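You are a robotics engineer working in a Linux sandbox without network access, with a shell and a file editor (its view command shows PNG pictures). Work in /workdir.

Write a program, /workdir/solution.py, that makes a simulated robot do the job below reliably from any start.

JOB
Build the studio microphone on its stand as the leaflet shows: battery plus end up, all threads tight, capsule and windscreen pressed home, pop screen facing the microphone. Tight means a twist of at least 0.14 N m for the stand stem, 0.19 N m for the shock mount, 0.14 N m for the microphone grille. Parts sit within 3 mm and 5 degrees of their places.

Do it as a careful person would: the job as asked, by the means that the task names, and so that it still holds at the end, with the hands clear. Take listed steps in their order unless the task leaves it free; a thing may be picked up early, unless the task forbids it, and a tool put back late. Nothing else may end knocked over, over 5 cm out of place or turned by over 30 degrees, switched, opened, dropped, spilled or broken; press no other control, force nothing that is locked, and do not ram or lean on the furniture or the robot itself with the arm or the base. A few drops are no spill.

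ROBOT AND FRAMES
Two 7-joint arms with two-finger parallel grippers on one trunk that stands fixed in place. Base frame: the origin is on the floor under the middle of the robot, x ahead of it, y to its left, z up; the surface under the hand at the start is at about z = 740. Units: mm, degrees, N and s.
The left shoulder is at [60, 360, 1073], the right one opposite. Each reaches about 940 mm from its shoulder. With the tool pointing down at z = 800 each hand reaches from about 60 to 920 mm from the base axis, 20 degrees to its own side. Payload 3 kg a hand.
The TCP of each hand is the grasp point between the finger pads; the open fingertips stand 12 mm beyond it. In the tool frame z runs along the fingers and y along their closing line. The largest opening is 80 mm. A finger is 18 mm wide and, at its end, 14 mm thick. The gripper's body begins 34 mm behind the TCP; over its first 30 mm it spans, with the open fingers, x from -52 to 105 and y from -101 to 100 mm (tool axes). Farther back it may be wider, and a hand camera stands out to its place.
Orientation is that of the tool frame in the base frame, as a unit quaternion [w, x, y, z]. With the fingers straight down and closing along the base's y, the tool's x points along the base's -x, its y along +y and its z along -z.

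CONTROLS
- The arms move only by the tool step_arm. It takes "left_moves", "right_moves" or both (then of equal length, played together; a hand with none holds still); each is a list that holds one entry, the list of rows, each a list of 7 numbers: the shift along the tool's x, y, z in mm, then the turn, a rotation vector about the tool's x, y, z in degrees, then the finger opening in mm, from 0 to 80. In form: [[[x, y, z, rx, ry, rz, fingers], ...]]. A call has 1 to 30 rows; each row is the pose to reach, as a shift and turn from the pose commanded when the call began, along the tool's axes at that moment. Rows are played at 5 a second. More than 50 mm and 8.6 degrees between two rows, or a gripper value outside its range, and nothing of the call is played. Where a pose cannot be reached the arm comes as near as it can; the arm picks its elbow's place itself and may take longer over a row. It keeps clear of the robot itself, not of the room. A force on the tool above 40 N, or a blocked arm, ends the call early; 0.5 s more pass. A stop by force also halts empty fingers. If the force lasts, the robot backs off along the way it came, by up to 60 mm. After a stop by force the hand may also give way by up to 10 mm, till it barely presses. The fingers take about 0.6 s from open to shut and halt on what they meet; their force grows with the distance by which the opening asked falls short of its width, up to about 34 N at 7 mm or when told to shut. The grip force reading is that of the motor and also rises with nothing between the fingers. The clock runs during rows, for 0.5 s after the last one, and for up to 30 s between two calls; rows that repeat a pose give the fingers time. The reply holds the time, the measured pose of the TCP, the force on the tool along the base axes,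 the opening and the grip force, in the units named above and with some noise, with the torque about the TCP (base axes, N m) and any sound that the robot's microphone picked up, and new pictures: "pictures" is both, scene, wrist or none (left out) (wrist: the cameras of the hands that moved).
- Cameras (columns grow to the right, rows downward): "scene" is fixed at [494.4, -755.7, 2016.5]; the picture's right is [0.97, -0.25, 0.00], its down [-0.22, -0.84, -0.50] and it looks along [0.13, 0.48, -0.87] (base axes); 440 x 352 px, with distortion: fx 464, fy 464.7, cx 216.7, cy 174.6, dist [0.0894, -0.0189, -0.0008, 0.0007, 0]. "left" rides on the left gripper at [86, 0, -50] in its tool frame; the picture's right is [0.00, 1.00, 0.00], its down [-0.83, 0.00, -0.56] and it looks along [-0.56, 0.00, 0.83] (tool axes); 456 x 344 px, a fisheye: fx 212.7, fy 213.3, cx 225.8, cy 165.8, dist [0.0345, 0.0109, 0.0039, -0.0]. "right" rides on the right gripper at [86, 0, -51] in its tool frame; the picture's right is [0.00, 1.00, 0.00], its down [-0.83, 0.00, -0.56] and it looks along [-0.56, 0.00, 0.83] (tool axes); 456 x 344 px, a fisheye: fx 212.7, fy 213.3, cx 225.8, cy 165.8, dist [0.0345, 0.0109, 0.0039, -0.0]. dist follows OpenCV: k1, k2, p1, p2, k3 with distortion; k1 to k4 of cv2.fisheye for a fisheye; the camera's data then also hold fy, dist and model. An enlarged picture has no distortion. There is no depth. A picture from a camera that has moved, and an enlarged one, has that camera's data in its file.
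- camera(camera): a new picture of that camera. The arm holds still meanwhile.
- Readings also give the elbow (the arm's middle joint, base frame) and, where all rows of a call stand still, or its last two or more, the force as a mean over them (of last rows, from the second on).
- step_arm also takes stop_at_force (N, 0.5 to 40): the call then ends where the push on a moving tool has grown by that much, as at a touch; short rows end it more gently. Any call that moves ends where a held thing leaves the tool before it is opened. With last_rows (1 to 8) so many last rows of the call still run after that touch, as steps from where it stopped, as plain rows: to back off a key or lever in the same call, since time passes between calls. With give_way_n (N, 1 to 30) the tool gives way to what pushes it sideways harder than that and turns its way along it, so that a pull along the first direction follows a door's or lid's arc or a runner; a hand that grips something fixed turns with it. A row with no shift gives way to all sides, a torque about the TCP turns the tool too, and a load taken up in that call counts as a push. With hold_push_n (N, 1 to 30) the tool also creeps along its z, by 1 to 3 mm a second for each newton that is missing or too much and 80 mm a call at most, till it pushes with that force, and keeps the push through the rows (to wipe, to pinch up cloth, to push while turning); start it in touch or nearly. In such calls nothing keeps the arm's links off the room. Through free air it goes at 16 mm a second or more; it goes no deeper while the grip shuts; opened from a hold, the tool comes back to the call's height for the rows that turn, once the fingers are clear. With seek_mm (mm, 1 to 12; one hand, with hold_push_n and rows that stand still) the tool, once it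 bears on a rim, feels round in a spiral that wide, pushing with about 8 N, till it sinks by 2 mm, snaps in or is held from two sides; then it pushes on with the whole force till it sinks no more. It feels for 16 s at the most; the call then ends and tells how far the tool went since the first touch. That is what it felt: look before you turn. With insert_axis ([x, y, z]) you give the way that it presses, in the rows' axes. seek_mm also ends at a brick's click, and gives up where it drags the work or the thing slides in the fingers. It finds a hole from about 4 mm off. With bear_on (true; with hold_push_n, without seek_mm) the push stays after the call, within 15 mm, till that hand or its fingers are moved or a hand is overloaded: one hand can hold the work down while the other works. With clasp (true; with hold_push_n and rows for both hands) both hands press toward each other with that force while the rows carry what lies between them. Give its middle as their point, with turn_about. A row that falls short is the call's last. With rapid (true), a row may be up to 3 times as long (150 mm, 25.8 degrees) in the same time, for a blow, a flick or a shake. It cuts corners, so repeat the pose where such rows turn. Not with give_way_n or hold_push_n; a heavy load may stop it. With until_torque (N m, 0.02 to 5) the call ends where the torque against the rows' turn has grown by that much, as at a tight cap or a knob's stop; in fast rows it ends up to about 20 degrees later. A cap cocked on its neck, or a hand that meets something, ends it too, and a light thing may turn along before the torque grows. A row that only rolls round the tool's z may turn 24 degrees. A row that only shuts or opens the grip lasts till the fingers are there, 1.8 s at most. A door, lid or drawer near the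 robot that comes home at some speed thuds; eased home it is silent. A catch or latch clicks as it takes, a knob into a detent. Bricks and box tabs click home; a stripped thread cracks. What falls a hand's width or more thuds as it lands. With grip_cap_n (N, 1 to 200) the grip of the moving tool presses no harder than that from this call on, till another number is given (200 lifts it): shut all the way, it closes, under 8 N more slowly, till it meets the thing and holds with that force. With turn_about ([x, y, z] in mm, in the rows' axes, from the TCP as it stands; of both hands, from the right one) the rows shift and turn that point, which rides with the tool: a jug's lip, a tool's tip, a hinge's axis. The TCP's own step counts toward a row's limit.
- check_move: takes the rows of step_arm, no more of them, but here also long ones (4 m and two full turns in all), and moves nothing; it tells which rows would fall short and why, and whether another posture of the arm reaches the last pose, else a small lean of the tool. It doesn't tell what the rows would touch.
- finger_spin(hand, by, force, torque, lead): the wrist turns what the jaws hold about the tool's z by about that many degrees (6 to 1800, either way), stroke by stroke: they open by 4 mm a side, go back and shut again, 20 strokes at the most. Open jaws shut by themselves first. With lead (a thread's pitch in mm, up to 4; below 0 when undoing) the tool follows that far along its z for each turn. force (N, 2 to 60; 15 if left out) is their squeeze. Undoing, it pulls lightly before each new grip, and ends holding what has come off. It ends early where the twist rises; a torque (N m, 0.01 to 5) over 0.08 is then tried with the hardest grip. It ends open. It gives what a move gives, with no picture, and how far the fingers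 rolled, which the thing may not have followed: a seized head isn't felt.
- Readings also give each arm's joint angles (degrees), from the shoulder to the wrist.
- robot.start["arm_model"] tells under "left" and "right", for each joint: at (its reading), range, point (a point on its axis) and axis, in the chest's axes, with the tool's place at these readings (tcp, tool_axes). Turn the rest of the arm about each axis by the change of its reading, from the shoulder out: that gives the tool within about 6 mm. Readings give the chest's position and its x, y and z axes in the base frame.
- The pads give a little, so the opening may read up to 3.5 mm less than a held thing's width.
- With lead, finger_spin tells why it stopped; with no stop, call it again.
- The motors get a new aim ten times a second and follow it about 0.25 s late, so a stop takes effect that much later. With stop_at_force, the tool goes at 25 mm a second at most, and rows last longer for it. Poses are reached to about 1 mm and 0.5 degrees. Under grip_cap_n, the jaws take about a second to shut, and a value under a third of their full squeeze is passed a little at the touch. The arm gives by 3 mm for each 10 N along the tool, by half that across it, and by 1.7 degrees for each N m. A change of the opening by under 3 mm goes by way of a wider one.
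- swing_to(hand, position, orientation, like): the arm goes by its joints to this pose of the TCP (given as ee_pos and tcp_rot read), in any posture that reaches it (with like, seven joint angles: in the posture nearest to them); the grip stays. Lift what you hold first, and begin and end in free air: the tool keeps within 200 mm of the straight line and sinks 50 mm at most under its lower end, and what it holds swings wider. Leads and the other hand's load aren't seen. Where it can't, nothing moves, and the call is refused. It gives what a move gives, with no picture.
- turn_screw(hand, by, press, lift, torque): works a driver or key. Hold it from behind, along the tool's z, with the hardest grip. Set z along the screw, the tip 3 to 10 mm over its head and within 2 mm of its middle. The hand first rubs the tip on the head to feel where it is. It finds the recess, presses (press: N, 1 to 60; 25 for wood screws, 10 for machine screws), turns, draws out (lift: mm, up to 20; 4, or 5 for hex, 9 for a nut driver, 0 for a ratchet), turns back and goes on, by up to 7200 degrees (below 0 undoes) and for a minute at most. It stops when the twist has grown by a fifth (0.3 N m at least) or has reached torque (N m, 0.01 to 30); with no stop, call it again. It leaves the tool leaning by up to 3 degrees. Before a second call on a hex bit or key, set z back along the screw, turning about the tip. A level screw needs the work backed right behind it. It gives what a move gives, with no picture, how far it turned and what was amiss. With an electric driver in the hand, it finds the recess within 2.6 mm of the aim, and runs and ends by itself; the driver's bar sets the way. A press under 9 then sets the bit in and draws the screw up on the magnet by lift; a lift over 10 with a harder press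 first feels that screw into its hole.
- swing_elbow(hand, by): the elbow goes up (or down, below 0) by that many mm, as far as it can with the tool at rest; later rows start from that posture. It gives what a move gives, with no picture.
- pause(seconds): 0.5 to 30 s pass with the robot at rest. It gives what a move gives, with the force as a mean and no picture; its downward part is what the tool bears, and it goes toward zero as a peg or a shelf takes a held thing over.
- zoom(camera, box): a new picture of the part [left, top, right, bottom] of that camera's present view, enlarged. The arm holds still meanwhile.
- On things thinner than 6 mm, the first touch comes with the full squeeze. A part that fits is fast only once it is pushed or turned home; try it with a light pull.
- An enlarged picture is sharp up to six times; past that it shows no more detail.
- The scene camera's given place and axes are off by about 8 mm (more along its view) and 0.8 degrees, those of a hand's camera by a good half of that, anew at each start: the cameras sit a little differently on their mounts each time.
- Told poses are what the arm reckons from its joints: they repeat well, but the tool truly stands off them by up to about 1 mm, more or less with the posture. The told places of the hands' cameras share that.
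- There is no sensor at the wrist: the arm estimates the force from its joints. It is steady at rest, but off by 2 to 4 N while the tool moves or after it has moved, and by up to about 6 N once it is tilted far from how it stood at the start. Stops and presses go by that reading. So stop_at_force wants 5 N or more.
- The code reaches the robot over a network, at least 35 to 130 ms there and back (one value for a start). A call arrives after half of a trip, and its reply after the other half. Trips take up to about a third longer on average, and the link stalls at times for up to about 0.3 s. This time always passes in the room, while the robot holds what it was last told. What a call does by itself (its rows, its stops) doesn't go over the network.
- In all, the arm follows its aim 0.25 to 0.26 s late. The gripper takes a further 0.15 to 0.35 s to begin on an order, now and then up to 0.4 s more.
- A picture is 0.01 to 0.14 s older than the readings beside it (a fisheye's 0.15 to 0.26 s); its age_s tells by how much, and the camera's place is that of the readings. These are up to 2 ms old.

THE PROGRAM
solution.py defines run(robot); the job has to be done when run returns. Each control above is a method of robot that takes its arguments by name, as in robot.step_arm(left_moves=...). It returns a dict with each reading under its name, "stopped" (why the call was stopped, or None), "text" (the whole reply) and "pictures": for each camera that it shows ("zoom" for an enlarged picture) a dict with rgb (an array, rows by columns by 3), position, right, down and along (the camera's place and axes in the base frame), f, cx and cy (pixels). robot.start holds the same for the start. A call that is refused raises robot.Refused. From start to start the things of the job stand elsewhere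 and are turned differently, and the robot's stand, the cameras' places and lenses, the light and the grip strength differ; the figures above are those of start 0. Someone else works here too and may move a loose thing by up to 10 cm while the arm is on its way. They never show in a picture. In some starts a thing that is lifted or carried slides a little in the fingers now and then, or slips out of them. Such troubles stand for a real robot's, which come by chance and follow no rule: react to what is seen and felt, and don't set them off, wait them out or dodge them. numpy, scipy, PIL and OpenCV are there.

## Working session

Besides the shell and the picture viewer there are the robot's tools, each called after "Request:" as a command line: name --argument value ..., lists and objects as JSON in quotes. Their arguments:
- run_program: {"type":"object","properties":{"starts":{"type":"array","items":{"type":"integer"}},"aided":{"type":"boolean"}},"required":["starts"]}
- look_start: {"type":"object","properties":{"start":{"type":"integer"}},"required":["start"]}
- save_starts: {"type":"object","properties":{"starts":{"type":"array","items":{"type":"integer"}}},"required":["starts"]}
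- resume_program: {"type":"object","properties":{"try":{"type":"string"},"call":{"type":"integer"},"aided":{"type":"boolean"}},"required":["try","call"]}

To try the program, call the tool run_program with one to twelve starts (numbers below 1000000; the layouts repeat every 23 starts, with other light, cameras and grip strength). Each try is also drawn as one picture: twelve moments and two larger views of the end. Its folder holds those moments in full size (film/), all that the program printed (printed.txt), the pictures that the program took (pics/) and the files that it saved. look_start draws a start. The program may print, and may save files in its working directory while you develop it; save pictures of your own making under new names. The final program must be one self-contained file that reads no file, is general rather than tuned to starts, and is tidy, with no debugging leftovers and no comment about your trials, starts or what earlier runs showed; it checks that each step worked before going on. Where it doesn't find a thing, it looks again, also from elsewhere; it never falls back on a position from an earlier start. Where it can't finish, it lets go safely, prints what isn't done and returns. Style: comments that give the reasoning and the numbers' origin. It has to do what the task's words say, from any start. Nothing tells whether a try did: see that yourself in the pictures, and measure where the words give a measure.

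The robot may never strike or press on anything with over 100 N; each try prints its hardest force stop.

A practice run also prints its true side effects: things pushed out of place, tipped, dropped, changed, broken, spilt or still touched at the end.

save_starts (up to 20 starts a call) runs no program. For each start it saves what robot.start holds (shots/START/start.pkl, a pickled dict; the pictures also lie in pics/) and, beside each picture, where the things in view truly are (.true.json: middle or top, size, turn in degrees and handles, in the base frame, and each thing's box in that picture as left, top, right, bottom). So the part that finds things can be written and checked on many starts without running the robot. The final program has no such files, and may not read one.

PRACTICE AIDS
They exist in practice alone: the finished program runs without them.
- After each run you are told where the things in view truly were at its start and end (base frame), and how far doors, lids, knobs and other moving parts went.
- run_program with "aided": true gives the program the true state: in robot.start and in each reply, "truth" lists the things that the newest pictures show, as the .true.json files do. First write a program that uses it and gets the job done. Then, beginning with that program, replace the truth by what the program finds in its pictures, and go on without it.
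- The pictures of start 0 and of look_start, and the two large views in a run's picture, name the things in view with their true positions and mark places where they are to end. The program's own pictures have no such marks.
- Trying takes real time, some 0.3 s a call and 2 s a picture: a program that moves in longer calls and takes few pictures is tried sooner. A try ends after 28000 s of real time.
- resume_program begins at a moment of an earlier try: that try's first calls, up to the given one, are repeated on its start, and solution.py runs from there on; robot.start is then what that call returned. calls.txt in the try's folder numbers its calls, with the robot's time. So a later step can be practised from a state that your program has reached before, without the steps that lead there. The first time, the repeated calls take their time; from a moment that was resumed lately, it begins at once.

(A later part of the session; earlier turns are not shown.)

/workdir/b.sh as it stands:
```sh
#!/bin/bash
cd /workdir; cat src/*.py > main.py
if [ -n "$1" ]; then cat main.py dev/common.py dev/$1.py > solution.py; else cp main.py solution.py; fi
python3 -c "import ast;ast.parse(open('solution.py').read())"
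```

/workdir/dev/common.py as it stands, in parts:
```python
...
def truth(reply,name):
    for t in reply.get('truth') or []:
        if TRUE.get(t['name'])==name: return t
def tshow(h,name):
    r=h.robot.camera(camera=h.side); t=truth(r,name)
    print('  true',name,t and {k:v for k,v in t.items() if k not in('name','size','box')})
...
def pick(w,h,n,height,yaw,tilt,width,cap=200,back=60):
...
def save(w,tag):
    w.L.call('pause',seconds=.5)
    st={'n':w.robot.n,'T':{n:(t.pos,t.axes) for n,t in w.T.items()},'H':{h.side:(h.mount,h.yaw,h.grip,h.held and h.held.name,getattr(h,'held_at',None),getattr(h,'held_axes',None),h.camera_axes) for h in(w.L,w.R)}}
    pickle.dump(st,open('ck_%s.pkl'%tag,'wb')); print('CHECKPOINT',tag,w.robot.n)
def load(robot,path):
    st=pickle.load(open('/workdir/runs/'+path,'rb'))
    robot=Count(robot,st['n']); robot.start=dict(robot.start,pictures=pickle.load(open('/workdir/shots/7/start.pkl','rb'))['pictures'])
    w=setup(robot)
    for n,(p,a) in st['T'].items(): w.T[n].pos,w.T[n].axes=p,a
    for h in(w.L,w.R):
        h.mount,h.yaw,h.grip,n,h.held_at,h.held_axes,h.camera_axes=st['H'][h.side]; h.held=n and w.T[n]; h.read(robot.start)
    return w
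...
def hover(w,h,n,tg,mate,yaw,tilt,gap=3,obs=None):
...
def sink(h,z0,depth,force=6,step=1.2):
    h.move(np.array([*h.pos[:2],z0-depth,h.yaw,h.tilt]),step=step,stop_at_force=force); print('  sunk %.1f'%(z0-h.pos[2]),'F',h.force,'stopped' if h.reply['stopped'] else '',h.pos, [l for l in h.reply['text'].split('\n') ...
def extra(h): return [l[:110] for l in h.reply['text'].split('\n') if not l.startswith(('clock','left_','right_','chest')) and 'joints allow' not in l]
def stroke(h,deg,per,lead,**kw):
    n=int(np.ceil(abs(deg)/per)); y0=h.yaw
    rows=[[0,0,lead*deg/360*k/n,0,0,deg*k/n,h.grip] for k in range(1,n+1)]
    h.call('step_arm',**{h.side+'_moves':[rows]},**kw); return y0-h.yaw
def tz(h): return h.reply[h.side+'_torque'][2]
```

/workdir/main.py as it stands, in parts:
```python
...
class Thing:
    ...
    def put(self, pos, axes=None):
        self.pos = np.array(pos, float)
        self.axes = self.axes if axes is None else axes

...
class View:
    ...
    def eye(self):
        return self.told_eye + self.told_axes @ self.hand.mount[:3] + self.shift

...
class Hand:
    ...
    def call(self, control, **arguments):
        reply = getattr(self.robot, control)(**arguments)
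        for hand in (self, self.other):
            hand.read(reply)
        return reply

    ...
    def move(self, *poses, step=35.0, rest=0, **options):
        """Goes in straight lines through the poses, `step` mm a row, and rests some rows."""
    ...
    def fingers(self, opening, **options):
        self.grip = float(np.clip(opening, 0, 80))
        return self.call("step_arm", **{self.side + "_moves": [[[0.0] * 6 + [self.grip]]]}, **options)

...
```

```bash
cd /workdir && cat src/b_vision.py src/c_hand.py
```

```text
# ---------------------------------------------------------------- measuring in pictures

class View:
    """An enlarged picture of a hand's camera, with that camera's corrected place."""

    def __init__(self, picture, hand):
        self.hand, self.rgb = hand, picture["rgb"]
        self.f, self.centre = picture["f"], np.array([picture["cx"], picture["cy"]])
        self.told_eye = np.array(picture["position"], float)
        self.told_axes = np.array([picture[k] for k in ("right", "down", "along")]).T
        self.shift = np.zeros(3)        # by how much this arm's reckoning is off here
        self.image = cv2.GaussianBlur(self.rgb.astype(np.float32), (0, 0), 0.8)
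        self.grippers, self.fields = [], {}

    @property
    def eye(self):
        return self.told_eye + self.told_axes @ self.hand.mount[:3] + self.shift

    @property
    def axes(self):
        return self.told_axes @ rot(self.hand.mount[3:])

    def pixels(self, points):
        q = (points - self.eye) @ self.axes
        return q[..., :2] / np.maximum(q[..., 2:], 1.0) * self.f + self.centre

    def inside(self, pixels):
        return ((pixels > 4) & (pixels < np.array(self.rgb.shape[1::-1]) - 5)).all(-1)

    def scale(self, point):
        """Pixels per mm at this point."""
        return self.f / max((point - self.eye) @ self.axes[:, 2], 1.0)

    def edge_strength(self, pixels, across, blur):
        """How well the picture has edges at these pixels that lie square to `across`: -1 to 1.

        Gradients count by their doubled angle, so it doesn't matter which side is darker,
        and they saturate at a few grey levels, so a faint outline counts like a strong one.
        """
        blur = max(0.5, round(2 * blur) / 2)
        if blur not in self.fields:
            gx, gy = (cv2.Sobel(self.image, -1, *d) / 8 for d in ((1, 0), (0, 1)))
            power = (gx * gx + gy * gy).sum(2)
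            field = np.dstack([(gx * gx - gy * gy).sum(2), 2 * (gx * gy).sum(2)])
            field /= (power + 6 + 3 * np.median(power))[..., None]
            self.fields[blur] = cv2.GaussianBlur(field, (0, 0), blur)
        field = sample(self.fields[blur], pixels)
        nx, ny = across[..., 0], across[..., 1]
        return field[..., 0] * (nx * nx - ny * ny) + field[..., 1] * 2 * nx * ny

    def normals(self, points, tangents):
        pixels = self.pixels(points)
        along = unit(self.pixels(points + 0.1 * tangents) - pixels)
        return pixels, along[..., ::-1] * [-1, 1]

    def nearest_edges(self, pixels, across, reach):
        """For each pixel: how far along `across` the best edge lies, and its worth, 0 to 1."""
        steps = np.arange(-reach - 1, reach + 1.1, 0.5)
        line = pixels[:, None] + across[:, None] * steps[:, None]
        aside = 1.5 * across[:, None, ::-1] * [-1, 1]
        profile = sum(sample(self.image, line + k * aside, cv2.INTER_CUBIC) for k in (-1, 0, 1)) / 3
        slope, steps = np.linalg.norm(profile[:, 2:] - profile[:, :-2], axis=2), steps[2:-2]
        left, middle, right = slope[:, :-2], slope[:, 1:-1], slope[:, 2:]
        merit = middle * np.exp(-(steps / reach) ** 2) * ((middle > left) & (middle >= right))
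        best = np.arange(len(pixels)), merit.argmax(1)
        left, middle, right = left[best], middle[best], right[best]
        offset = steps[best[1]] + 0.25 * (left - right) / np.minimum(left + right - 2 * middle, -1e-6)
        return offset, np.where(merit[best] > 0, middle ** 2 / (middle ** 2 + 40), 0)

    def visible_edges(self, thing, others):
        """The thing's edges (own frame) that are in the picture and behind nothing else."""
        points, tangents = thing.edges(self.eye)
        world = points @ thing.axes.T + thing.pos
        keep = self.inside(self.pixels(world))
        for other in [*others, *self.grippers]:
            if other is not thing and other.pos is not None and keep.any():
                keep[keep] = ~other.hides(world[keep], self.eye)
        return points[keep], tangents[keep]


def sample(image, pixels, how=cv2.INTER_LINEAR):
    """The image's values at an array of pixels; zero outside."""
    flat = pixels.reshape(-1, 2).astype(np.float32)
    rows = np.resize(flat, (len(flat) // 1024 + 1, 1024, 2))
    values = cv2.remap(image, rows, None, how).reshape(rows.size // 2, -1)
    return values[:len(flat)].reshape(*pixels.shape[:-1], -1)


class Slack:
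    """How far a thing may be from where it is thought to be: standard deviations of a shift
    along, and a turn about, three axes through a pivot."""

    def __init__(self, thing, shift, turn=(0, 0, 0), axes=np.eye(3), pivot=None):
        self.thing, self.axes = thing, axes
        self.sigma = np.maximum(np.array([*shift, *turn], float), 1e-3)
        self.pivot = thing.pos.copy() if pivot is None else pivot
        self.pos0, self.axes0 = thing.pos.copy(), thing.axes.copy()
        self.change = np.zeros(6)

    def poses(self, changes):
        turns = rot(changes[..., 3:] @ self.axes.T)
        return (self.pivot + changes[..., :3] @ self.axes.T + turns @ (self.pos0 - self.pivot),
                turns @ self.axes0)

    def apply(self, change):
        self.change = change
        self.thing.put(*self.poses(change))


def sweep(views, slack, others):
    """Tries a grid of poses over 2.5 deviations, then finer ones round the best, and moves the
    thing to where most of its edges lie on edges of the pictures."""
    thing = slack.thing
    edges = [view.visible_edges(thing, others) for view in views]
    # A turn counts by how far it moves the thing's farthest point.
    local = (thing.skin() - slack.pivot) @ slack.axes
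    lever = [np.radians(np.hypot(local[:, i - 1], local[:, i - 2]).max()) for i in range(3)]
    mm_per_unit = np.array([1, 1, 1, *lever])
    span, step = 2.5 * slack.sigma * mm_per_unit, 0.4
    while np.prod(2 * (span // step) + 1) > 6000:
        step *= 1.15
    while True:
        lines = [np.arange(-(s // step), s // step + 1) * step for s in span]
        changes = slack.change + np.stack(np.meshgrid(*lines), -1).reshape(-1, 6) / mm_per_unit
        pos, axes = slack.poses(changes)
        score, count = np.zeros(len(changes)), 1
        for view, (points, tangents) in zip(views, edges):
            if len(points):
                pick = slice(None, None, len(points) // 150 + 1)
                pixels, across = view.normals(points[pick] @ axes.swapaxes(1, 2) + pos[:, None],
                                              tangents[pick] @ axes.swapaxes(1, 2))
                blur = 0.5 * step * view.scale(thing.pos)
                score += view.edge_strength(pixels, across, blur).sum(1)
                count += pixels.shape[1]
        score *= np.exp(-0.02 * ((changes / slack.sigma) ** 2).sum(1))
        slack.apply(changes[score.argmax()])
        if step < 0.6:
            return
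        span, step = np.minimum(span, 1.3 * step), step / 2.5


def settle(views, slacks, others, view_slack=None, calibrate=None, reaches=(1.2, 0.7, 0.4, 0.3)):
    """Least-squares fit of things' edges to the pictures' edges, searched ever more narrowly
    (`reaches`, in mm). `view_slack` lets each view shift, since the arms' reckoning is off by
    up to 1 mm; `calibrate` is a hand whose camera's mounting is fitted as well.

    Returns, for each thing, the share of its visible edges that the pictures bear out.
    """
    view_slack = view_slack or [0.0] * len(views)
    sigma = np.concatenate([s.sigma for s in slacks] + [[max(v, 1e-3)] * 3 for v in view_slack]
                           + [[4, 4, 4, 0.5, 0.5, 0.5]])
    first_view = 6 * len(slacks)
    for reach in reaches:
        rows, misses, worths, owners = [], [], [], []
        for (i, slack), (j, view) in itertools.product(enumerate(slacks), enumerate(views)):
            thing = slack.thing
            points, tangents = view.visible_edges(thing, others)
            if not len(points):
                continue
            points = points @ thing.axes.T + thing.pos
            pixels, across = view.normals(points, tangents @ thing.axes.T)
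            scale = view.scale(points.mean(0))
            miss, worth = view.nearest_edges(pixels, across, max(2.0, round(reach * scale)))
            # How each miss changes as its point moves, and so with each unknown.
            g = np.stack([((view.pixels(points + 0.01 * e) - pixels) * across).sum(1) / 0.01
                          for e in np.eye(3)], 1)
            row = np.zeros((len(points), len(sigma)))
            pivot = slack.pivot + slack.axes @ slack.change[:3]
            row[:, 6 * i:6 * i + 6] = np.c_[g @ slack.axes,
                                            np.radians(np.cross(points - pivot, g)) @ slack.axes]
            row[:, first_view + 3 * j:first_view + 3 * j + 3] = -g
            if view.hand is calibrate:
                row[:, -6:] = -np.c_[g @ view.axes,
                                     np.radians(np.cross(points - view.eye, g)) @ view.axes]
            # Misses are counted in units of their expected size: half a pixel of blur, and
            # 0.1 mm for the facets that the round parts really have.
            noise = np.hypot(0.5, 0.1 * scale)
            rows.append(row / noise)
            misses.append(miss / noise)
            worths.append(worth)
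            owners.append(np.full(len(points), i))
        if not rows:
            return [0.0] * len(slacks)
        rows, misses, worths, owners = map(np.concatenate, (rows, misses, worths, owners))
        state = np.concatenate([s.change for s in slacks] + [v.shift for v in views]
                               + [calibrate.mount if calibrate else np.zeros(6)])
        step = np.zeros(len(sigma))
        for width in np.geomspace(max(1.5, 5 * reach), 1.5, 5):
            # Neighbouring points err alike, so eight of them count as one.
            weight = worths / (1 + ((misses - rows @ step) / width) ** 2) ** 2 / 8
            step = np.linalg.solve(rows.T @ (rows * weight[:, None]) + np.diag(sigma ** -2.0),
                                   rows.T @ (weight * misses) - state / sigma ** 2)
        state += step
        for i, slack in enumerate(slacks):
            slack.apply(state[6 * i:6 * i + 6])
        for j, view in enumerate(views):
            view.shift = state[first_view + 3 * j:first_view + 3 * j + 3]
        if calibrate:
            calibrate.mount = state[-6:]
    borne_out = np.minimum(1, 2 * worths) * (np.abs(misses - rows @ step) < 2)
    return [borne_out[owners == i].sum() / max(30, (owners == i).sum()) for i in range(len(slacks))]


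# ---------------------------------------------------------------- the hands

CAMERA_AT = np.array([86.0, 0.0, -50.0])        # in the tool frame, from the task
CAMERA_PITCH = 56.0                             # it looks this far below level with the tool upright


def attitude(yaw, tilt):
    """Tool axes with the closing line level: the camera looks along the bearing `yaw`, and the
    fingers lean that way by `tilt` from straight down (below 0 they lean back at the camera)."""
    return rot(yaw * UP) @ rot([0, -tilt, 0]) @ np.diag([-1.0, 1.0, -1.0])


class Hand:
    """One arm. A pose is five numbers: the TCP's x, y, z, then yaw and tilt."""

    def __init__(self, robot, side):
        self.robot, self.side = robot, side
        self.outward = 1 if side == "left" else -1
        self.shoulder = np.array([60.0, 360.0 * self.outward, 1073.0])
        self.mount = np.zeros(6)        # correction of the camera's told place and axes
        self.yaw, self.held, self.other = 0.0, None, None
        self.read(robot.start)
        self.grip = self.width
        start = robot.start["pictures"][side]
        self.lens = start["f"], np.array([start["cx"], start["cy"]]), start["dist"][0]
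        self.picture_size = np.array(start["rgb"].shape[1::-1])
        self.camera_axes = self.axes.T @ np.array([start[k] for k in ("right", "down", "along")]).T

    def read(self, reply):
        self.reply = reply
        self.pos = np.array(reply[self.side + "_ee_pos"], float)
        self.axes = Rotation.from_quat(np.roll(reply[self.side + "_tcp_rot"], -1)).as_matrix()
        self.force = np.array(reply[self.side + "_force"], float)
        self.width = reply[self.side + "_width"]
        # The yaw is counted on through whole turns, because the wrist's range is.
        self.yaw += wrap(bearing(self.axes[:, 1]) - 90 - self.yaw)
        self.tilt = np.degrees(np.arctan2(self.axes[:, 2] @ level(self.yaw), -self.axes[2, 2]))
        if self.held:
            self.held.put(self.pos + self.axes @ self.held_at, self.axes @ self.held_axes)

    @property
    def pose(self):
        return np.array([*self.pos, self.yaw, self.tilt])

    def hold(self, thing):
        """From now on the thing rides with the tool, as it stands now."""
        self.held = thing
        self.held_at = (thing.pos - self.pos) @ self.axes
        self.held_axes = self.axes.T @ thing.axes

    def call(self, control, **arguments):
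        reply = getattr(self.robot, control)(**arguments)
        for hand in (self, self.other):
            hand.read(reply)
        return reply

    def row(self, pose):
        return [float(v) for v in (*(pose[:3] - self.pos) @ self.axes,
                                   *rotvec(self.axes.T @ attitude(*pose[3:])), self.grip)]

    def play(self, poses, **options):
        """Sends the poses as rows; they count from the pose as read, so errors don't add up."""
        for first in range(0, len(poses), 30):
            rows = [self.row(pose) for pose in poses[first:first + 30]]
            self.yaw = (self.yaw + poses[first:first + 30][-1][3]) / 2
            reply = self.call("step_arm", **{self.side + "_moves": [rows]}, **options)
            if reply["stopped"]:
                break
        return reply

    def move(self, *poses, step=35.0, rest=0, **options):
        """Goes in straight lines through the poses, `step` mm a row, and rests some rows."""
        path = [self.pose]
        for pose in poses:
            way = pose - path[-1]
            rows = max(np.linalg.norm(way[:3]) / step, np.linalg.norm(way[3:]) / 7.5)
            path += list(np.linspace(path[-1], pose, int(rows) + 2)[1:])
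        return self.play(path[1:] + path[-1:] * rest, **options)

    def fingers(self, opening, **options):
        self.grip = float(np.clip(opening, 0, 80))
        return self.call("step_arm", **{self.side + "_moves": [[[0.0] * 6 + [self.grip]]]}, **options)

    def gripper(self):
        thing = Thing("gripper", gripper_shapes(self.width))
        thing.put(self.pos, self.axes)
        return thing

    def zoom(self, point, radius):
        """An enlarged picture of what lies within `radius` of the point."""
        f, centre, k1 = self.lens
        q = ((point - self.pos) @ self.axes - CAMERA_AT) @ self.camera_axes
        angle = np.arctan2(np.hypot(*q[:2]), q[2])
        middle = centre + f * angle * (1 + k1 * angle ** 2) * unit(q[:2])
        # Six times is all the detail that there is; past 130 pixels the corners stretch badly.
        half = np.clip(f * np.arctan(radius / np.linalg.norm(q)), self.picture_size[0] / 12, 130)
        middle = np.clip(middle, half, self.picture_size - half)
        box = [float(v) for v in (*(middle - half), *(middle + half))]
        view = View(self.robot.zoom(camera=self.side, box=box)["pictures"]["zoom"], self)
        view.grippers = [self.gripper(), self.other.gripper()]
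        return view
```

```bash
cd /workdir && cat dev/common.py && cat dev/e3.py dev/e4.py
```

```text
# ---- dev helpers
import pickle
TRUE={'stand stem':'stem','shock mount':'shock mount','microphone body':'body','name cube':'name cube','green battery':'battery','orange channel ring':'ring','microphone capsule':'capsule','microphone grille':'grille','red windscreen':'windscreen','square post':'post','pop screen':'pop screen','microphone stand base':'base','microphone parts stand':'parts stand'}
def show(h,tag=''):
    r=h.reply
    extra=[l for l in r['text'].split('\n') if not l.startswith(('clock','left_','right_','chest')) and 'joints allow' not in l]
    print(tag,h.side[0],'t',r['clock'],'p',r[h.side+'_ee_pos'],'yt %.1f %.1f'%(h.yaw,h.tilt),'F',r[h.side+'_force'],'Tz',r[h.side+'_torque'][2],'w',h.width,'gf',r[h.side+'_grasp_force'],'J',[round(j) for j in r[h.side+'_joint angles']],r['stopped'] or '',*extra)
def truth(reply,name):
    for t in reply.get('truth') or []:
        if TRUE.get(t['name'])==name: return t
def tshow(h,name):
    r=h.robot.camera(camera=h.side); t=truth(r,name)
    print('  true',name,t and {k:v for k,v in t.items() if k not in('name','size','box')})
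_n=[0]
def draw(views,things,others,tag=''):
    ims=[]
    for v in views:
        im=np.ascontiguousarray((255*(v.rgb[...,::-1]/255.)**.7).astype(np.uint8))
        for t,col in zip(things,[(0,255,0),(0,0,255),(255,128,0),(0,255,255),(255,0,255)]*4):
            p,_=v.visible_edges(t,others)
            for u in v.pixels(p@t.axes.T+t.pos): cv2.circle(im,tuple(int(x) for x in np.round(u*8)),6,col,-1,cv2.LINE_AA,3)
        ims.append(np.ascontiguousarray(im[::-1,::-1]))
    im=np.hstack(ims); cv2.putText(im,tag,(3,30),0,.5,(0,255,255))
    _n[0]+=1; cv2.imwrite('fit_%03d.jpg'%_n[0],im)
    return im
class W: pass
def setup(robot,cal=True):
    w=W(); w.robot=robot
    w.L,w.R=Hand(robot,'left'),Hand(robot,'right'); w.L.other,w.R.other=w.R,w.L
    w.T={n:Thing(n,s) for n,s in SHAPES.items()}
    return w
def from_truth(w,tr):
    for t in tr:
        n=TRUE.get(t['name'])
        if n: w.T[n].put([*t['centre'][:2],t['foot_top_z'][0]],rot((t['yaw']+(90 if n=='base' else 0))*UP))
def park(h): 
    h.move(np.array([*h.pos[:2],max(h.pos[2],1000),h.yaw,h.tilt]),np.array([450,380*h.outward,1050,0,0]))
def calibrate(w,h):
    b=w.T['base']; views=[]; pos=[]; p0=b.pos.copy()
    for dx,yaw,tilt in ((-40,0,0),(-40,-80,0),(-40,-160,0),(-110,0,25)):
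        h.move(np.array([*(p0+[dx,40*h.outward,190]),yaw*h.outward,tilt]),rest=2)
        v=h.zoom(b.point(15),100); b.put(p0); s=Slack(b,(5,5,3)); sweep([v],s,[]); settle([v],[s],[]); views.append(v); pos.append(b.pos)
    b.put([*np.mean(pos,0)[:2],740])
    for v,p in zip(views,pos): v.shift=b.pos-p
    sup=settle(views,[Slack(b,(3,3,0),(0,0,1))],[],[.3]*len(views),h,reaches=(1.2,1.2,.7,.4,.3))
    print(h.side,h.mount.round(2),b.pos.round(2),round(b.yaw,2),np.round(sup,2))
def look(h,P,yaw,pitch,dist):
    d=level(yaw)*np.cos(np.radians(pitch))-UP*np.sin(np.radians(pitch)); tilt=max(0,56-pitch-10)
    return np.array([*(P-dist*d-attitude(yaw,tilt)@CAMERA_AT),yaw,tilt])
def pick(w,h,n,height,yaw,tilt,width,cap=200,back=60):
    t=w.T[n]; O=list(w.T.values())
    g=np.array([*t.point(height),yaw,tilt]); pre=g-[*(attitude(yaw,tilt)[:,2]*back),0,0]
    h.grip=min(80,width+16)
    top=max(930,h.pos[2])
    h.move(np.array([*h.pos[:2],top,h.yaw,h.tilt]),np.array([*pre[:2],max(930,pre[2]),yaw,tilt]),pre,rest=2)
    v=h.zoom(t.point(t.height/2),np.hypot(t.radius,t.height/2)+8); s=Slack(t,(2,2,.4)); p0=t.pos.copy(); sweep([v],s,O); sup=settle([v],[s],O)
    print(n,'seen',t.pos.round(2),(t.pos-p0).round(2),np.round(sup,2)); draw([v],[t],O,n)
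    g=np.array([*t.point(height),yaw,tilt]); h.move(g,step=15,rest=1); h.move(g,rest=1); show(h,'at')
    h.fingers(0,grip_cap_n=cap); show(h,'shut'); h.hold(t)
    h.move(h.pose+[0,0,60,0,0],step=15); show(h,'lifted')
def measure(w,h,t,tg,mate,obs=True,tag=''):
    """mate: point where part's foot is to meet the target"""
    O=list(w.T.values()); mid=t.point(t.height*.3); rad=max(np.hypot(t.radius,t.height*.6)+10,35)
    vs=[h.zoom(mid,rad)]+([h.other.zoom(mid,rad)] if obs else [])
    p0,a0,q0=t.pos.copy(),t.axes.copy(),tg.pos.copy()
    for views in ([vs[:1],vs] if obs else [vs]):
        t.put(p0,a0); tg.put(q0)
        axes=rot(h.yaw*UP)
        s1=Slack(t,(1,.5,1),(.3,1,0),axes,h.pos); s2=Slack(tg,(.7,.7,.4))
        sup=settle(views,[s1,s2],O,[0,1.2][:len(views)],reaches=(2,1.2,.7,.4,.3))
        print(tag,len(views),'held',s1.change.round(2)[:5],'target',s2.change.round(2)[:3],'off',(t.pos-tg.pos-tg.axes@mate).round(2),np.round(sup,2),views[-1].shift.round(1))
    draw(vs,[t,tg],O,tag); h.hold(t)
    return tg.pos+tg.axes@mate-t.pos
def exact(h,pose):
    for i in range(3):
        h.move(pose,rest=1)
        e=h.pose-pose
        if np.abs(e[:2]).max()<.15: break
    print('  exact',i,e.round(2))
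class Count:
    def __init__(s,robot,n=0): s._r=robot; s.n=n; s.start=robot.start; s.Refused=robot.Refused
    def __getattr__(s,k):
        f=getattr(s._r,k)
        def g(**kw):
            s.n+=1; return f(**kw)
        return g
def save(w,tag):
    w.L.call('pause',seconds=.5)
    st={'n':w.robot.n,'T':{n:(t.pos,t.axes) for n,t in w.T.items()},'H':{h.side:(h.mount,h.yaw,h.grip,h.held and h.held.name,getattr(h,'held_at',None),getattr(h,'held_axes',None),h.camera_axes) for h in(w.L,w.R)}}
    pickle.dump(st,open('ck_%s.pkl'%tag,'wb')); print('CHECKPOINT',tag,w.robot.n)
def load(robot,path):
    st=pickle.load(open('/workdir/runs/'+path,'rb'))
    robot=Count(robot,st['n']); robot.start=dict(robot.start,pictures=pickle.load(open('/workdir/shots/7/start.pkl','rb'))['pictures'])
    w=setup(robot)
    for n,(p,a) in st['T'].items(): w.T[n].pos,w.T[n].axes=p,a
    for h in(w.L,w.R):
        h.mount,h.yaw,h.grip,n,h.held_at,h.held_axes,h.camera_axes=st['H'][h.side]; h.held=n and w.T[n]; h.read(robot.start)
    return w
def exact(h,pose):
    for i in range(3):
        h.move(pose+[0,0,3,0,0],pose,step=3.5,rest=1)
        e=h.pose-pose
        if np.abs(e[:2]).max()<.25: break
    print('  exact',i,e.round(2))
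def hover(w,h,n,tg,mate,yaw,tilt,gap=3,obs=None):
    t=w.T[n]; S=tg.pos+tg.axes@mate
    if obs is not None: h.other.move(look(h.other,S+[0,0,15],obs,25,310))
    rel=attitude(yaw,tilt)@h.held_at
    goal=np.array([*(S+[0,0,gap]-rel),yaw,tilt]); top=max(goal[2]+25,930-rel[2])
    top=min(top,goal[2]+25) if goal[2]>900 else top
    h.move(np.array([*h.pos[:2],max(top,h.pos[2]),h.yaw,h.tilt]),np.array([*goal[:2],top,yaw,tilt])); h.move(goal,rest=2); show(h,'hover')
    d=measure(w,h,t,tg,mate,obs is not None); exact(h,h.pose+[d[0],d[1],d[2]+gap,0,0])
    return h.pos[2]-(t.pos[2]-(tg.pos+tg.axes@mate)[2])
def sink(h,z0,depth,force=6,step=1.2):
    h.move(np.array([*h.pos[:2],z0-depth,h.yaw,h.tilt]),step=step,stop_at_force=force); print('  sunk %.1f'%(z0-h.pos[2]),'F',h.force,'stopped' if h.reply['stopped'] else '',h.pos, [l for l in h.reply['text'].split('\n') if 'ound' in l or 'lick' in l])
def extra(h): return [l[:110] for l in h.reply['text'].split('\n') if not l.startswith(('clock','left_','right_','chest')) and 'joints allow' not in l]
def stroke(h,deg,per,lead,**kw):
    n=int(np.ceil(abs(deg)/per)); y0=h.yaw
    rows=[[0,0,lead*deg/360*k/n,0,0,deg*k/n,h.grip] for k in range(1,n+1)]
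    h.call('step_arm',**{h.side+'_moves':[rows]},**kw); return y0-h.yaw
def tz(h): return h.reply[h.side+'_torque'][2]
def run(robot):
    robot=Count(robot)
    w=setup(robot); from_truth(w,robot.start['truth']); L,R,T=w.L,w.R,w.T
    T['base'].put([740,75,740],np.eye(3))
    park(L); calibrate(w,R); park(R); calibrate(w,L)
    pick(w,L,'stem',30,-20,0,22)
    z0=hover(w,L,'stem',T['base'],STUD+[0,0,31.8],20,0,obs=65)
    sink(L,z0,14); tshow(L,'stem'); save(w,'stem_on')
    for i in range(16):
        a=stroke(L,120,12,1.5,until_torque=.08); print(i,'turned %.0f'%a,'Tz',tz(L),'F',L.force,L.pos,extra(L))
        if L.reply['stopped']: break
        L.fingers(30); stroke(L,-a,24,0); t0=tz(L); L.fingers(0); print('   open Tz',t0,'shut',tz(L),L.force)
    tshow(L,'stem'); save(w,'stem_seated')
def run(robot):
    w=load(robot,'011_start7/ck_stem_on.pkl'); L,R,T=w.L,w.R,w.T
    def st(a,per=12,**kw):
        d=stroke(L,a,per,1.5 if L.grip==0 else 0,**kw); t=tz(L); s=L.reply['stopped']; L.call('pause',seconds=.5); return '%d:%.2f/%.2f%s'%(d,t,tz(L),'S' if s else '')
    print('rest',tz(L))
    print('grip',*[st(20) for i in range(4)])
    L.fingers(30); print('open',tz(L),*[st(-20) for i in range(4)],*[st(20) for i in range(3)])
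    print('open until',*[st(s*60,until_torque=u) for u in(.04,.08,.12) for s in(-1,1)])
    L.move(np.array([*L.pos,20,0]))
    for i in range(18):
        L.fingers(0); t=tz(L); r=st(120,until_torque=.15); print(i,t,r,end='; ')
        if 'S' in r: break
        L.fingers(30); stroke(L,-120,24,0)
    print('fine',*[st(2,1) for i in range(8)])
    tshow(L,'stem'); save(w,'stem_seated')
```

```bash
cd /workdir && ls runs runs/012* && tail -n 30 runs/012*/printed.txt | cut -c1-700; ls start0 start0/pics; ls tmp | head -50
```

```text
runs:
002_start1
004_start17
005_start17
006_start17
007_start17
008_start7
009_start7
010_start7
011_start7
012_start7

runs/012_start7:
calls.txt
ck_stem_seated.pkl
film
film.png
pics
printed.txt
solution.py
rest -0.1
grip 19:0.06/0.06 20:0.06/0.05 19:0.12/0.07 20:0.11/0.09
open 0.0 -20:0.08/0.06 -19:0.03/0.02 -20:0.00/0.06 -20:0.04/0.00 20:-0.09/-0.06 19:0.10/0.01 20:0.03/0.02
open until -31:0.02/0.03S 13:0.04/0.09S -60:0.05/-0.02 37:0.04/0.03S -60:-0.03/0.07 60:0.02/-0.05
0 -0.02 116:0.07/0.03S; fine 2:0.08/0.07 1:0.08/0.07 2:0.07/0.05 1:-0.01/-0.03 2:0.05/0.02 1:0.06/0.05 2:0.05/0.04 2:-0.01/-0.03
  true stem {'centre': [740.0, 100.0, 789.0], 'yaw': 72.0, 'tilt': 0, 'foot_top_z': [764.0, 815.0]}
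CHECKPOINT stem_seated 92
start0:
pics

start0/pics:
000_left.json
000_left.png
000_right.json
000_right.png
000_scene.json
000_scene.png
a.png
b.png
c.png
c1.py
cal7.pkl
m.py
scenes0.png
scenes1.png
t.py
t2.py
truth.json
```

```bash
cd /workdir && cat > dev/e5.py <<'EOF'
def run(robot):
    w=load(robot,'011_start7/ck_stem_on.pkl'); L,R,T=w.L,w.R,w.T
    for i in range(4):
        r=L.call('finger_spin',hand='left',by=720,force=15,torque=.2,lead=1.5)
        print(r['clock'],L.pos,[round(j) for j in r['left_joint angles']],L.width,r['stopped'],[l for l in r['text'].split('\n') if not l.startswith(('clock','left_','right_','chest'))])
        tshow(L,'stem'); tshow(L,'base')
        if i>=2: break
    save(w,'stem_tight')
EOF
./b.sh e5
```

```text
(no output)
```

Request:
resume_program --try "011_start7" --call 35 --aided true

```text
start 7: the program ran to its end; ended at 207 s after 10 calls; force stops 0; side effects: none; picture: runs/013_start7/film.png
truly, at the start (base frame, mm): microphone body middle [711.0, -72.0, 797.0], turned -142.0 degrees; name cube middle [749.0, 411.0, 755.0], turned 29.0 degrees; green battery middle [582.0, -15.0, 765.0], turned 17.0 degrees; orange channel ring middle [565.0, 379.0, 744.0], turned 20.0 degrees; square post middle [744.0, -215.0, 819.0], turned -83.0 degrees; pop screen middle [722.0, -276.0, 824.0], turned -83.0 degrees; stand stem middle [569.0, 144.0, 765.0], turned -116.0 degrees; shock mount middle [593.0, 79.0, 765.0], turned -177.0 degrees; microphone capsule middle [875.0, -3.0, 756.0], turned 52.0 degrees; microphone grille middle [725.0, 269.0, 765.0], turned -131.0 degrees; red windscreen middle [596.0, 264.0, 767.0], turned -70.0 degrees; microphone parts stand middle [706.0, -214.0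, 764.0], turned -83.0 degrees; clear tube middle [780.0, -425.0, 815.0], turned -90.0 degrees; brass collar middle [680.0, -465.0, 749.0], turned -90.0 degrees; microphone stand base middle [740.0, 75.0, 760.0], turned -90.0 degrees; striped drum middle [785.0, -515.0, 799.0], turned -90.0 degrees
truly, at the end (base frame, mm): microphone body middle [711.0, -72.0, 797.0], turned -142.0 degrees; name cube middle [749.0, 411.0, 755.0], turned 29.0 degrees; green battery middle [582.0, -15.0, 765.0], turned 17.0 degrees; orange channel ring middle [565.0, 379.0, 744.0], turned 20.0 degrees; square post middle [744.0, -215.0, 819.0], turned -83.0 degrees; stand stem middle [739.0, 100.0, 786.0], turned -73.0 degrees; shock mount middle [593.0, 79.0, 765.0], turned -177.0 degrees; microphone capsule middle [875.0, -3.0, 756.0], turned 52.0 degrees; microphone grille middle [725.0, 269.0, 765.0], turned -131.0 degrees; red windscreen middle [596.0, 264.0, 767.0], turned -70.0 degrees; microphone stand base middle [739.0, 75.0, 760.0], turned -90.0 degrees; microphone parts stand middle [706.0, -214.0, 764.0], turned -83.0 degrees; microphone leaflet middle [1085.0, 166.0, 873.0], turned -89.0 degrees; clear tube middle [780.0, -425.0, 815.0], turned -90.0 degrees
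108.6 [739.4  99.2 792.5] [1, 57, 27, 78, -29, 52, -125] 34.6 None ['fingers rolled: 720.0', 'strokes: 5']
  true stem {'centre': [740.0, 100.0, 787.0], 'yaw': -77.0, 'tilt': 0, 'foot_top_z': [762.0, 813.0]}
  true base {'centre': [740.0, 75.0, 760.0], 'yaw': -90.0, 'tilt': 0, 'foot_top_z': [740.0, 780.0]}
162.7 [737.9 100.6 791.7] [14, 53, 9, 80, -10, 49, -37] 34.2 the twist at the wrist rose to the torque asked for ['fingers rolled: 434.0', 'strokes: 6', 'stopped: the twist at the wrist rose to the torque asked for']
  true stem {'centre': [739.0, 100.0, 786.0], 'yaw': -73.0, 'tilt': 0, 'foot_top_z': [760.0, 811.0]}
  true base {'centre': [739.0, 75.0, 760.0], 'yaw': -90.0, 'tilt': 0, 'foot_top_z': [740.0, 780.0]}
205.1 [737.7 102.3 792.8] [13, 53, 10, 80, -12, 48, -43] 34.6 the twist at the wrist rose to the torque asked for ['fingers rolled: 175.0', 'strokes: 6', 'stopped: the twist at the wrist rose to the torque asked for']
  true stem {'centre': [739.0, 100.0, 786.0], 'yaw': -73.0, 'tilt': 0, 'foot_top_z': [760.0, 811.0]}
  true base {'centre': [739.0, 75.0, 760.0], 'yaw': -90.0, 'tilt': 0, 'foot_top_z': [740.0, 780.0]}
CHECKPOINT stem_tight 45
```

```bash
cd /workdir && cat > dev/e6.py <<'EOF'
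def yaws(h,*names):
    r=h.robot.camera(camera=h.other.side)
    return [(t['yaw'],t['centre'][0],t['centre'][1]) if t else None for t in (truth(r,n) for n in names)]
def run(robot):
    w=load(robot,'013_start7/ck_stem_tight.pkl'); L,R,T=w.L,w.R,w.T
    print(L.yaw,L.pos); L.grip=34
    L.move(np.array([739.2,100,792,L.yaw+40,0]),rest=1); print(L.pos,tz(L))
    L.fingers(0); print('shut',tz(L),L.force,L.width,yaws(L,'stem','base'))
    for i in range(14):
        d=stroke(L,3,1.5,0); t=tz(L); e=extra(L); L.call('pause',seconds=1)
        print(i,'%.1f'%L.yaw,t,tz(L),L.force,yaws(L,'stem','base'),e)
    L.fingers(34); print(yaws(L,'stem','base'))
EOF
./b.sh e6
```

```text
(no output)
```

Request:
resume_program --try "013_start7" --call 45 --aided true

```text
start 7: the program ran to its end; ended at 252 s after 47 calls; force stops 0; side effects: none; picture: runs/014_start7/film.png
truly, at the start (base frame, mm): microphone body middle [711.0, -72.0, 797.0], turned -142.0 degrees; name cube middle [749.0, 411.0, 755.0], turned 29.0 degrees; green battery middle [582.0, -15.0, 765.0], turned 17.0 degrees; orange channel ring middle [565.0, 379.0, 744.0], turned 20.0 degrees; square post middle [744.0, -215.0, 819.0], turned -83.0 degrees; pop screen middle [722.0, -276.0, 824.0], turned -83.0 degrees; stand stem middle [569.0, 144.0, 765.0], turned -116.0 degrees; shock mount middle [593.0, 79.0, 765.0], turned -177.0 degrees; microphone capsule middle [875.0, -3.0, 756.0], turned 52.0 degrees; microphone grille middle [725.0, 269.0, 765.0], turned -131.0 degrees; red windscreen middle [596.0, 264.0, 767.0], turned -70.0 degrees; microphone parts stand middle [706.0, -214.0, 764.0], turned -83.0 degrees; clear tube middle [780.0, -425.0, 815.0], turned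 -90.0 degrees; brass collar middle [680.0, -465.0, 749.0], turned -90.0 degrees; microphone stand base middle [740.0, 75.0, 760.0], turned -90.0 degrees; striped drum middle [785.0, -515.0, 799.0], turned -90.0 degrees
truly, at the end (base frame, mm): microphone body middle [711.0, -72.0, 797.0], turned -142.0 degrees; name cube middle [749.0, 411.0, 755.0], turned 29.0 degrees; green battery middle [582.0, -15.0, 765.0], turned 17.0 degrees; orange channel ring middle [565.0, 379.0, 744.0], turned 20.0 degrees; square post middle [744.0, -215.0, 819.0], turned -83.0 degrees; stand stem middle [739.0, 100.0, 786.0], turned -76.0 degrees; shock mount middle [593.0, 79.0, 765.0], turned -177.0 degrees; microphone capsule middle [875.0, -3.0, 756.0], turned 52.0 degrees; microphone grille middle [725.0, 269.0, 765.0], turned -131.0 degrees; red windscreen middle [596.0, 264.0, 767.0], turned -70.0 degrees; microphone stand base middle [739.0, 75.0, 760.0], turned -90.0 degrees; microphone parts stand middle [706.0, -214.0, 764.0], turned -83.0 degrees; microphone leaflet middle [1085.0, 166.0, 873.0], turned -89.0 degrees; clear tube middle [780.0, -425.0, 815.0], turned -90.0 degrees
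289.94995625789875 [737.9 102.  793. ]
[739.3 100.1 792.2] 0.01
shut 0.0 [-2.6 -2.1  1.3] 20.8 [(-73.0, 739.0, 100.0), (-90.0, 739.0, 75.0)]
0 327.3 0.31 0.28 [-1.8 -0.1  1.3] [(-75.0, 739.0, 100.0), (-90.0, 739.0, 75.0)] []
1 324.8 0.62 0.5 [-2.1 -1.2  2.2] [(-76.0, 739.0, 100.0), (-90.0, 739.0, 75.0)] []
2 321.7 0.54 0.43 [-3.6 -0.2  0.5] [(-76.0, 739.0, 100.0), (-90.0, 739.0, 75.0)] []
3 318.6 0.49 0.32 [-1.  -0.1 -0.3] [(-76.0, 739.0, 100.0), (-90.0, 739.0, 75.0)] []
4 315.3 0.37 0.28 [ 0.1 -2.7 -0.8] [(-76.0, 739.0, 100.0), (-90.0, 739.0, 75.0)] []
5 312.6 0.5 0.38 [-1.4  0.4  1.7] [(-76.0, 739.0, 100.0), (-90.0, 739.0, 75.0)] []
6 309.4 0.36 0.24 [-0.2  0.2  2.5] [(-76.0, 739.0, 100.0), (-90.0, 739.0, 75.0)] []
7 306.3 0.15 0.05 [-2.   0.6 -0.2] [(-76.0, 739.0, 100.0), (-90.0, 739.0, 75.0)] []
8 303.1 0.03 -0.06 [0.1 1.  1.8] [(-76.0, 739.0, 100.0), (-90.0, 739.0, 75.0)] []
9 300.3 0.1 -0.01 [-0.5 -0.5  2.5] [(-76.0, 739.0, 100.0), (-90.0, 739.0, 75.0)] []
10 297.4 0.42 0.27 [-1.6  0.9  0.5] [(-76.0, 739.0, 100.0), (-90.0, 739.0, 75.0)] []
11 294.7 0.52 0.42 [-0.6  1.1  2.7] [(-76.0, 739.0, 100.0), (-90.0, 739.0, 75.0)] []
12 291.8 0.53 0.36 [-1.8  1.9  1.5] [(-76.0, 739.0, 100.0), (-90.0, 739.0, 75.0)] []
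13 288.7 0.46 0.3 [-1.1  0.  -0.2] [(-76.0, 739.0, 100.0), (-90.0, 739.0, 75.0)] []
[(-76.0, 739.0, 100.0), (-90.0, 739.0, 75.0)]
```

```bash
cd /workdir
cat >> dev/common.py <<'EOF'
def yaws(h,*names):
    r=h.robot.camera(camera=h.other.side)
    return [(t['yaw'],t['centre'][0],t['centre'][1],t['foot_top_z'][0],t['tilt']) if t else None for t in (truth(r,n) for n in names)]
def spin(h,width,y0,span,cap,n,*names):
    for i in range(n):
        h.fingers(width+10); h.move(np.array([*h.pos,y0,0])) if i==0 else stroke(h,h.yaw-y0,24,0)
        h.fingers(0,grip_cap_n=cap); t=tz(h); d=stroke(h,span,12,1.5,until_torque=.2)
        print('  stroke',i,'%d'%d,t,tz(h),h.force,h.width,yaws(h,*names) if i%3==0 or h.reply['stopped'] else '',extra(h))
        if h.reply['stopped']: break
EOF
cat > dev/e7.py <<'EOF'
def run(robot):
    w=load(robot,'013_start7/ck_stem_tight.pkl'); L,R,T=w.L,w.R,w.T
    L.yaw-=360; L.held=None; L.grip=40; T['stem'].put([739.6,100,760],np.eye(3))
    L.move(L.pose+[0,0,140,0,0])
    pick(w,L,'shock mount',42,-20,0,58)
    z0=hover(w,L,'shock mount',T['stem'],np.array([0,0,50.6]),20,0,obs=65)
    sink(L,z0,14); print(yaws(L,'shock mount')); save(w,'mount_on')
    L.held=None
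    spin(L,58,40,140,15,14,'shock mount','stem')
    save(w,'mount_seated')
    L.fingers(68); L.move(np.array([*L.pos,0,0])); L.fingers(0,grip_cap_n=200)
    for i in range(8):
        d=stroke(L,2,1,0); t=tz(L); e=extra(L); L.call('pause',seconds=1)
        print(i,'%.1f'%L.yaw,t,tz(L),L.force,yaws(L,'shock mount','stem','base'),e)
EOF
./b.sh e7
```

```text
(no output)
```

Request:
resume_program --try "013_start7" --call 45 --aided true

```text
start 7: the program ran to its end; ended at 327 s after 82 calls; force stops 0; side effects: mc mount is still touched; picture: runs/015_start7/film.png
truly, at the start (base frame, mm): microphone body middle [711.0, -72.0, 797.0], turned -142.0 degrees; name cube middle [749.0, 411.0, 755.0], turned 29.0 degrees; green battery middle [582.0, -15.0, 765.0], turned 17.0 degrees; orange channel ring middle [565.0, 379.0, 744.0], turned 20.0 degrees; square post middle [744.0, -215.0, 819.0], turned -83.0 degrees; pop screen middle [722.0, -276.0, 824.0], turned -83.0 degrees; stand stem middle [569.0, 144.0, 765.0], turned -116.0 degrees; shock mount middle [593.0, 79.0, 765.0], turned -177.0 degrees; microphone capsule middle [875.0, -3.0, 756.0], turned 52.0 degrees; microphone grille middle [725.0, 269.0, 765.0], turned -131.0 degrees; red windscreen middle [596.0, 264.0, 767.0], turned -70.0 degrees; microphone parts stand middle [706.0, -214.0, 764.0], turned -83.0 degrees; clear tube middle [780.0, -425.0, 815.0], turned -90.0 degrees; brass collar middle [680.0, -465.0, 749.0], turned -90.0 degrees; microphone stand base middle [740.0, 75.0, 760.0], turned -90.0 degrees; striped drum middle [785.0, -515.0, 799.0], turned -90.0 degrees
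truly, at the end (base frame, mm): microphone body middle [711.0, -72.0, 797.0], turned -142.0 degrees; name cube middle [749.0, 411.0, 755.0], turned 29.0 degrees; green battery middle [582.0, -15.0, 765.0], turned 17.0 degrees; orange channel ring middle [565.0, 379.0, 744.0], turned 20.0 degrees; square post middle [744.0, -215.0, 819.0], turned -83.0 degrees; pop screen middle [722.0, -276.0, 824.0], turned -83.0 degrees; stand stem middle [739.0, 100.0, 786.0], turned -77.0 degrees; shock mount middle [739.0, 100.0, 825.0], turned -142.0 degrees; microphone capsule middle [875.0, -3.0, 756.0], turned 52.0 degrees; microphone grille middle [725.0, 269.0, 765.0], turned -131.0 degrees; red windscreen middle [596.0, 264.0, 767.0], turned -70.0 degrees; microphone stand base middle [738.0, 75.0, 760.0], turned -91.0 degrees; microphone parts stand middle [706.0, -214.0, 764.0], turned -83.0 degrees; microphone leaflet middle [1085.0, 166.0, 873.0], turned -89.0 degrees; clear tube middle [780.0, -425.0, 815.0], turned -90.0 degrees
 -2.1] Tz -0.02 w 56.6 gf 38.9 J [22, 28, 6, 116, -5, 36, 11] 
hover l t 223.8 p [740.0, 100.2, 856.2] yt 19.9 0.1 F [-1.0, 0.4, 0.1] Tz 0.0 w 56.6 gf 38.4 J [21, 46, 0, 82, 0, 52, 40] 
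 1 held [ 0.23 -0.29  0.31 -0.19 -0.08] target [ 0.06 -0.32 -0.06] off [ 0.09 -0.2   3.41] [0.77 0.9 ] [-0.  0.  0.]
 2 held [ 0.28 -0.3   0.28 -0.15 -0.15] target [-0.2  -0.37  0.32] off [ 0.44 -0.09  2.99] [0.76 0.86] [-1.  -1.3 -0.1]
  exact 2 [-0.56 -0.09 -0.11  0.    0.19]
  sunk 5.7 F [-0.7  2.3  0.3] stopped [739.3 100.1 847.5] []
[(-137.0, 739.0, 100.0, 805.0, 0)]
CHECKPOINT mount_on 63
  stroke 0 140 -0.13 -0.03 [-3.3 -1.9  0.7] 57.6 [(82.0, 739.0, 101.0, 804.0, 0), (-73.0, 739.0, 101.0, 760.0, 0)] []
  stroke 1 139 0.07 -0.06 [-5.6 -1.1  1.2] 55.7  []
  stroke 2 139 -0.02 0.02 [-3.  -1.3  1.8] 57.3  []
  stroke 3 140 0.0 0.02 [-3.  -2.4  1.8] 57.3 [(23.0, 739.0, 101.0, 802.0, 0), (-73.0, 739.0, 101.0, 760.0, 0)] []
  stroke 4 140 0.01 -0.11 [-3.1 -0.6  0.4] 55.7  []
  stroke 5 140 -0.06 -0.11 [-4.7  1.3  0.9] 57.0  []
  stroke 6 140 -0.01 -0.07 [-3.1 -1.8  0.6] 57.3 [(-37.0, 739.0, 101.0, 801.0, 0), (-73.0, 739.0, 101.0, 760.0, 0)] []
  stroke 7 93 0.01 -0.11 [-2.   0.6 -0.1] 56.0 [(-128.0, 739.0, 100.0, 800.0, 0), (-66.0, 739.0, 100.0, 760.0, 0)] ['stopped in row 10 (left hand): the torque grew by the amount asked; the commanded pose is now the measured one']
CHECKPOINT mount_seated 100
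0 -1.3 0.13 0.1 [-0.9  1.5  0.7] [(-129.0, 739.0, 100.0, 800.0, 0), (-67.0, 739.0, 100.0, 760.0, 0), (-90.0, 739.0, 75.0, 740.0, 0)] []
1 -3.6 0.16 0.15 [-0.8  0.2 -0.1] [(-131.0, 739.0, 100.0, 800.0, 0), (-70.0, 739.0, 100.0, 760.0, 0), (-90.0, 739.0, 75.0, 740.0, 0)] []
2 -5.2 0.25 0.22 [-1.7  0.1 -0.5] [(-133.0, 739.0, 100.0, 800.0, 0), (-71.0, 739.0, 100.0, 760.0, 0), (-90.0, 739.0, 75.0, 740.0, 0)] []
3 -7.3 0.25 0.23 [-0.7  0.5  0.9] [(-135.0, 739.0, 101.0, 800.0, 0), (-73.0, 739.0, 100.0, 760.0, 0), (-90.0, 739.0, 75.0, 740.0, 0)] []
4 -9.5 0.25 0.24 [-0.6 -0.6 -0.3] [(-137.0, 739.0, 101.0, 800.0, 0), (-76.0, 739.0, 100.0, 760.0, 0), (-90.0, 739.0, 75.0, 740.0, 0)] []
5 -11.3 0.31 0.35 [-0.4  0.4  0.6] [(-139.0, 739.0, 101.0, 800.0, 0), (-76.0, 739.0, 100.0, 760.0, 0), (-90.0, 739.0, 75.0, 740.0, 0)] []
6 -12.9 0.6 0.64 [-0.9 -0.3 -1.2] [(-141.0, 739.0, 101.0, 800.0, 0), (-76.0, 739.0, 100.0, 760.0, 0), (-90.0, 739.0, 75.0, 740.0, 0)] []
7 -14.4 0.72 0.68 [-0.4  1.6  0.4] [(-142.0, 739.0, 100.0, 800.0, 0), (-77.0, 739.0, 100.0, 760.0, 0), (-91.0, 738.0, 75.0, 740.0, 0)] []
```

```bash
cd /workdir && head -c 3500 $(ls -d runs/* | tail -1)/printed.txt
```

```text
shock mount seen [592.98  78.57 739.94] [-0.02 -0.43 -0.06] [0.8]
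at l t 214.9 p [593.8, 78.3, 782.5] yt -19.9 0.0 F [-1.2, 0.5, 0.6] Tz 0.11 w 74.2 gf 0.0 J [22, 36, 5, 114, -6, 30, 12] 
shut l t 216.7 p [593.7, 78.2, 782.5] yt -19.9 0.0 F [-1.9, -0.3, 1.2] Tz 0.1 w 56.6 gf 38.3 J [22, 36, 5, 114, -6, 30, 12] 
lifted l t 218.3 p [593.4, 79.0, 842.4] yt -19.8 0.0 F [-0.8, -0.3, -2.1] Tz -0.02 w 56.6 gf 38.9 J [22, 28, 6, 116, -5, 36, 11] 
hover l t 223.8 p [740.0, 100.2, 856.2] yt 19.9 0.1 F [-1.0, 0.4, 0.1] Tz 0.0 w 56.6 gf 38.4 J [21, 46, 0, 82, 0, 52, 40] 
 1 held [ 0.23 -0.29  0.31 -0.19 -0.08] target [ 0.06 -0.32 -0.06] off [ 0.09 -0.2   3.41] [0.77 0.9 ] [-0.  0.  0.]
 2 held [ 0.28 -0.3   0.28 -0.15 -0.15] target [-0.2  -0.37  0.32] off [ 0.44 -0.09  2.99] [0.76 0.86] [-1.  -1.3 -0.1]
  exact 2 [-0.56 -0.09 -0.11  0.    0.19]
  sunk 5.7 F [-0.7  2.3  0.3] stopped [739.3 100.1 847.5] []
[(-137.0, 739.0, 100.0, 805.0, 0)]
CHECKPOINT mount_on 63
  stroke 0 140 -0.13 -0.03 [-3.3 -1.9  0.7] 57.6 [(82.0, 739.0, 101.0, 804.0, 0), (-73.0, 739.0, 101.0, 760.0, 0)] []
  stroke 1 139 0.07 -0.06 [-5.6 -1.1  1.2] 55.7  []
  stroke 2 139 -0.02 0.02 [-3.  -1.3  1.8] 57.3  []
  stroke 3 140 0.0 0.02 [-3.  -2.4  1.8] 57.3 [(23.0, 739.0, 101.0, 802.0, 0), (-73.0, 739.0, 101.0, 760.0, 0)] []
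  stroke 4 140 0.01 -0.11 [-3.1 -0.6  0.4] 55.7  []
  stroke 5 140 -0.06 -0.11 [-4.7  1.3  0.9] 57.0  []
  stroke 6 140 -0.01 -0.07 [-3.1 -1.8  0.6] 57.3 [(-37.0, 739.0, 101.0, 801.0, 0), (-73.0, 739.0, 101.0, 760.0, 0)] []
  stroke 7 93 0.01 -0.11 [-2.   0.6 -0.1] 56.0 [(-128.0, 739.0, 100.0, 800.0, 0), (-66.0, 739.0, 100.0, 760.0, 0)] ['stopped in row 10 (left hand): the torque grew by the amount asked; the commanded pose is now the measured one']
CHECKPOINT mount_seated 100
0 -1.3 0.13 0.1 [-0.9  1.5  0.7] [(-129.0, 739.0, 100.0, 800.0, 0), (-67.0, 739.0, 100.0, 760.0, 0), (-90.0, 739.0, 75.0, 740.0, 0)] []
1 -3.6 0.16 0.15 [-0.8  0.2 -0.1] [(-131.0, 739.0, 100.0, 800.0, 0), (-70.0, 739.0, 100.0, 760.0, 0), (-90.0, 739.0, 75.0, 740.0, 0)] []
2 -5.2 0.25 0.22 [-1.7  0.1 -0.5] [(-133.0, 739.0, 100.0, 800.0, 0), (-71.0, 739.0, 100.0, 760.0, 0), (-90.0, 739.0, 75.0, 740.0, 0)] []
3 -7.3 0.25 0.23 [-0.7  0.5  0.9] [(-135.0, 739.0, 101.0, 800.0, 0), (-73.0, 739.0, 100.0, 760.0, 0), (-90.0, 739.0, 75.0, 740.0, 0)] []
4 -9.5 0.25 0.24 [-0.6 -0.6 -0.3] [(-137.0, 739.0, 101.0, 800.0, 0), (-76.0, 739.0, 100.0, 760.0, 0), (-90.0, 739.0, 75.0, 740.0, 0)] []
5 -11.3 0.31 0.35 [-0.4  0.4  0.6] [(-139.0, 739.0, 101.0, 800.0, 0), (-76.0, 739.0, 100.0, 760.0, 0), (-90.0, 739.0, 75.0, 740.0, 0)] []
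6 -12.9 0.6 0.64 [-0.9 -0.3 -1.2] [(-141.0, 739.0, 101.0, 800.0, 0), (-76.0, 739.0, 100.0, 760.0, 0), (-90.0, 739.0, 75.0, 740.0, 0)] []
7 -14.4 0.72 0.68 [-0.4  1.6  0.4] [(-142.0, 739.0, 100.0, 800.0, 0), (-77.0, 739.0, 100.0, 760.0, 0), (-91.0, 738.0, 75.0, 740.0, 0)] []
```

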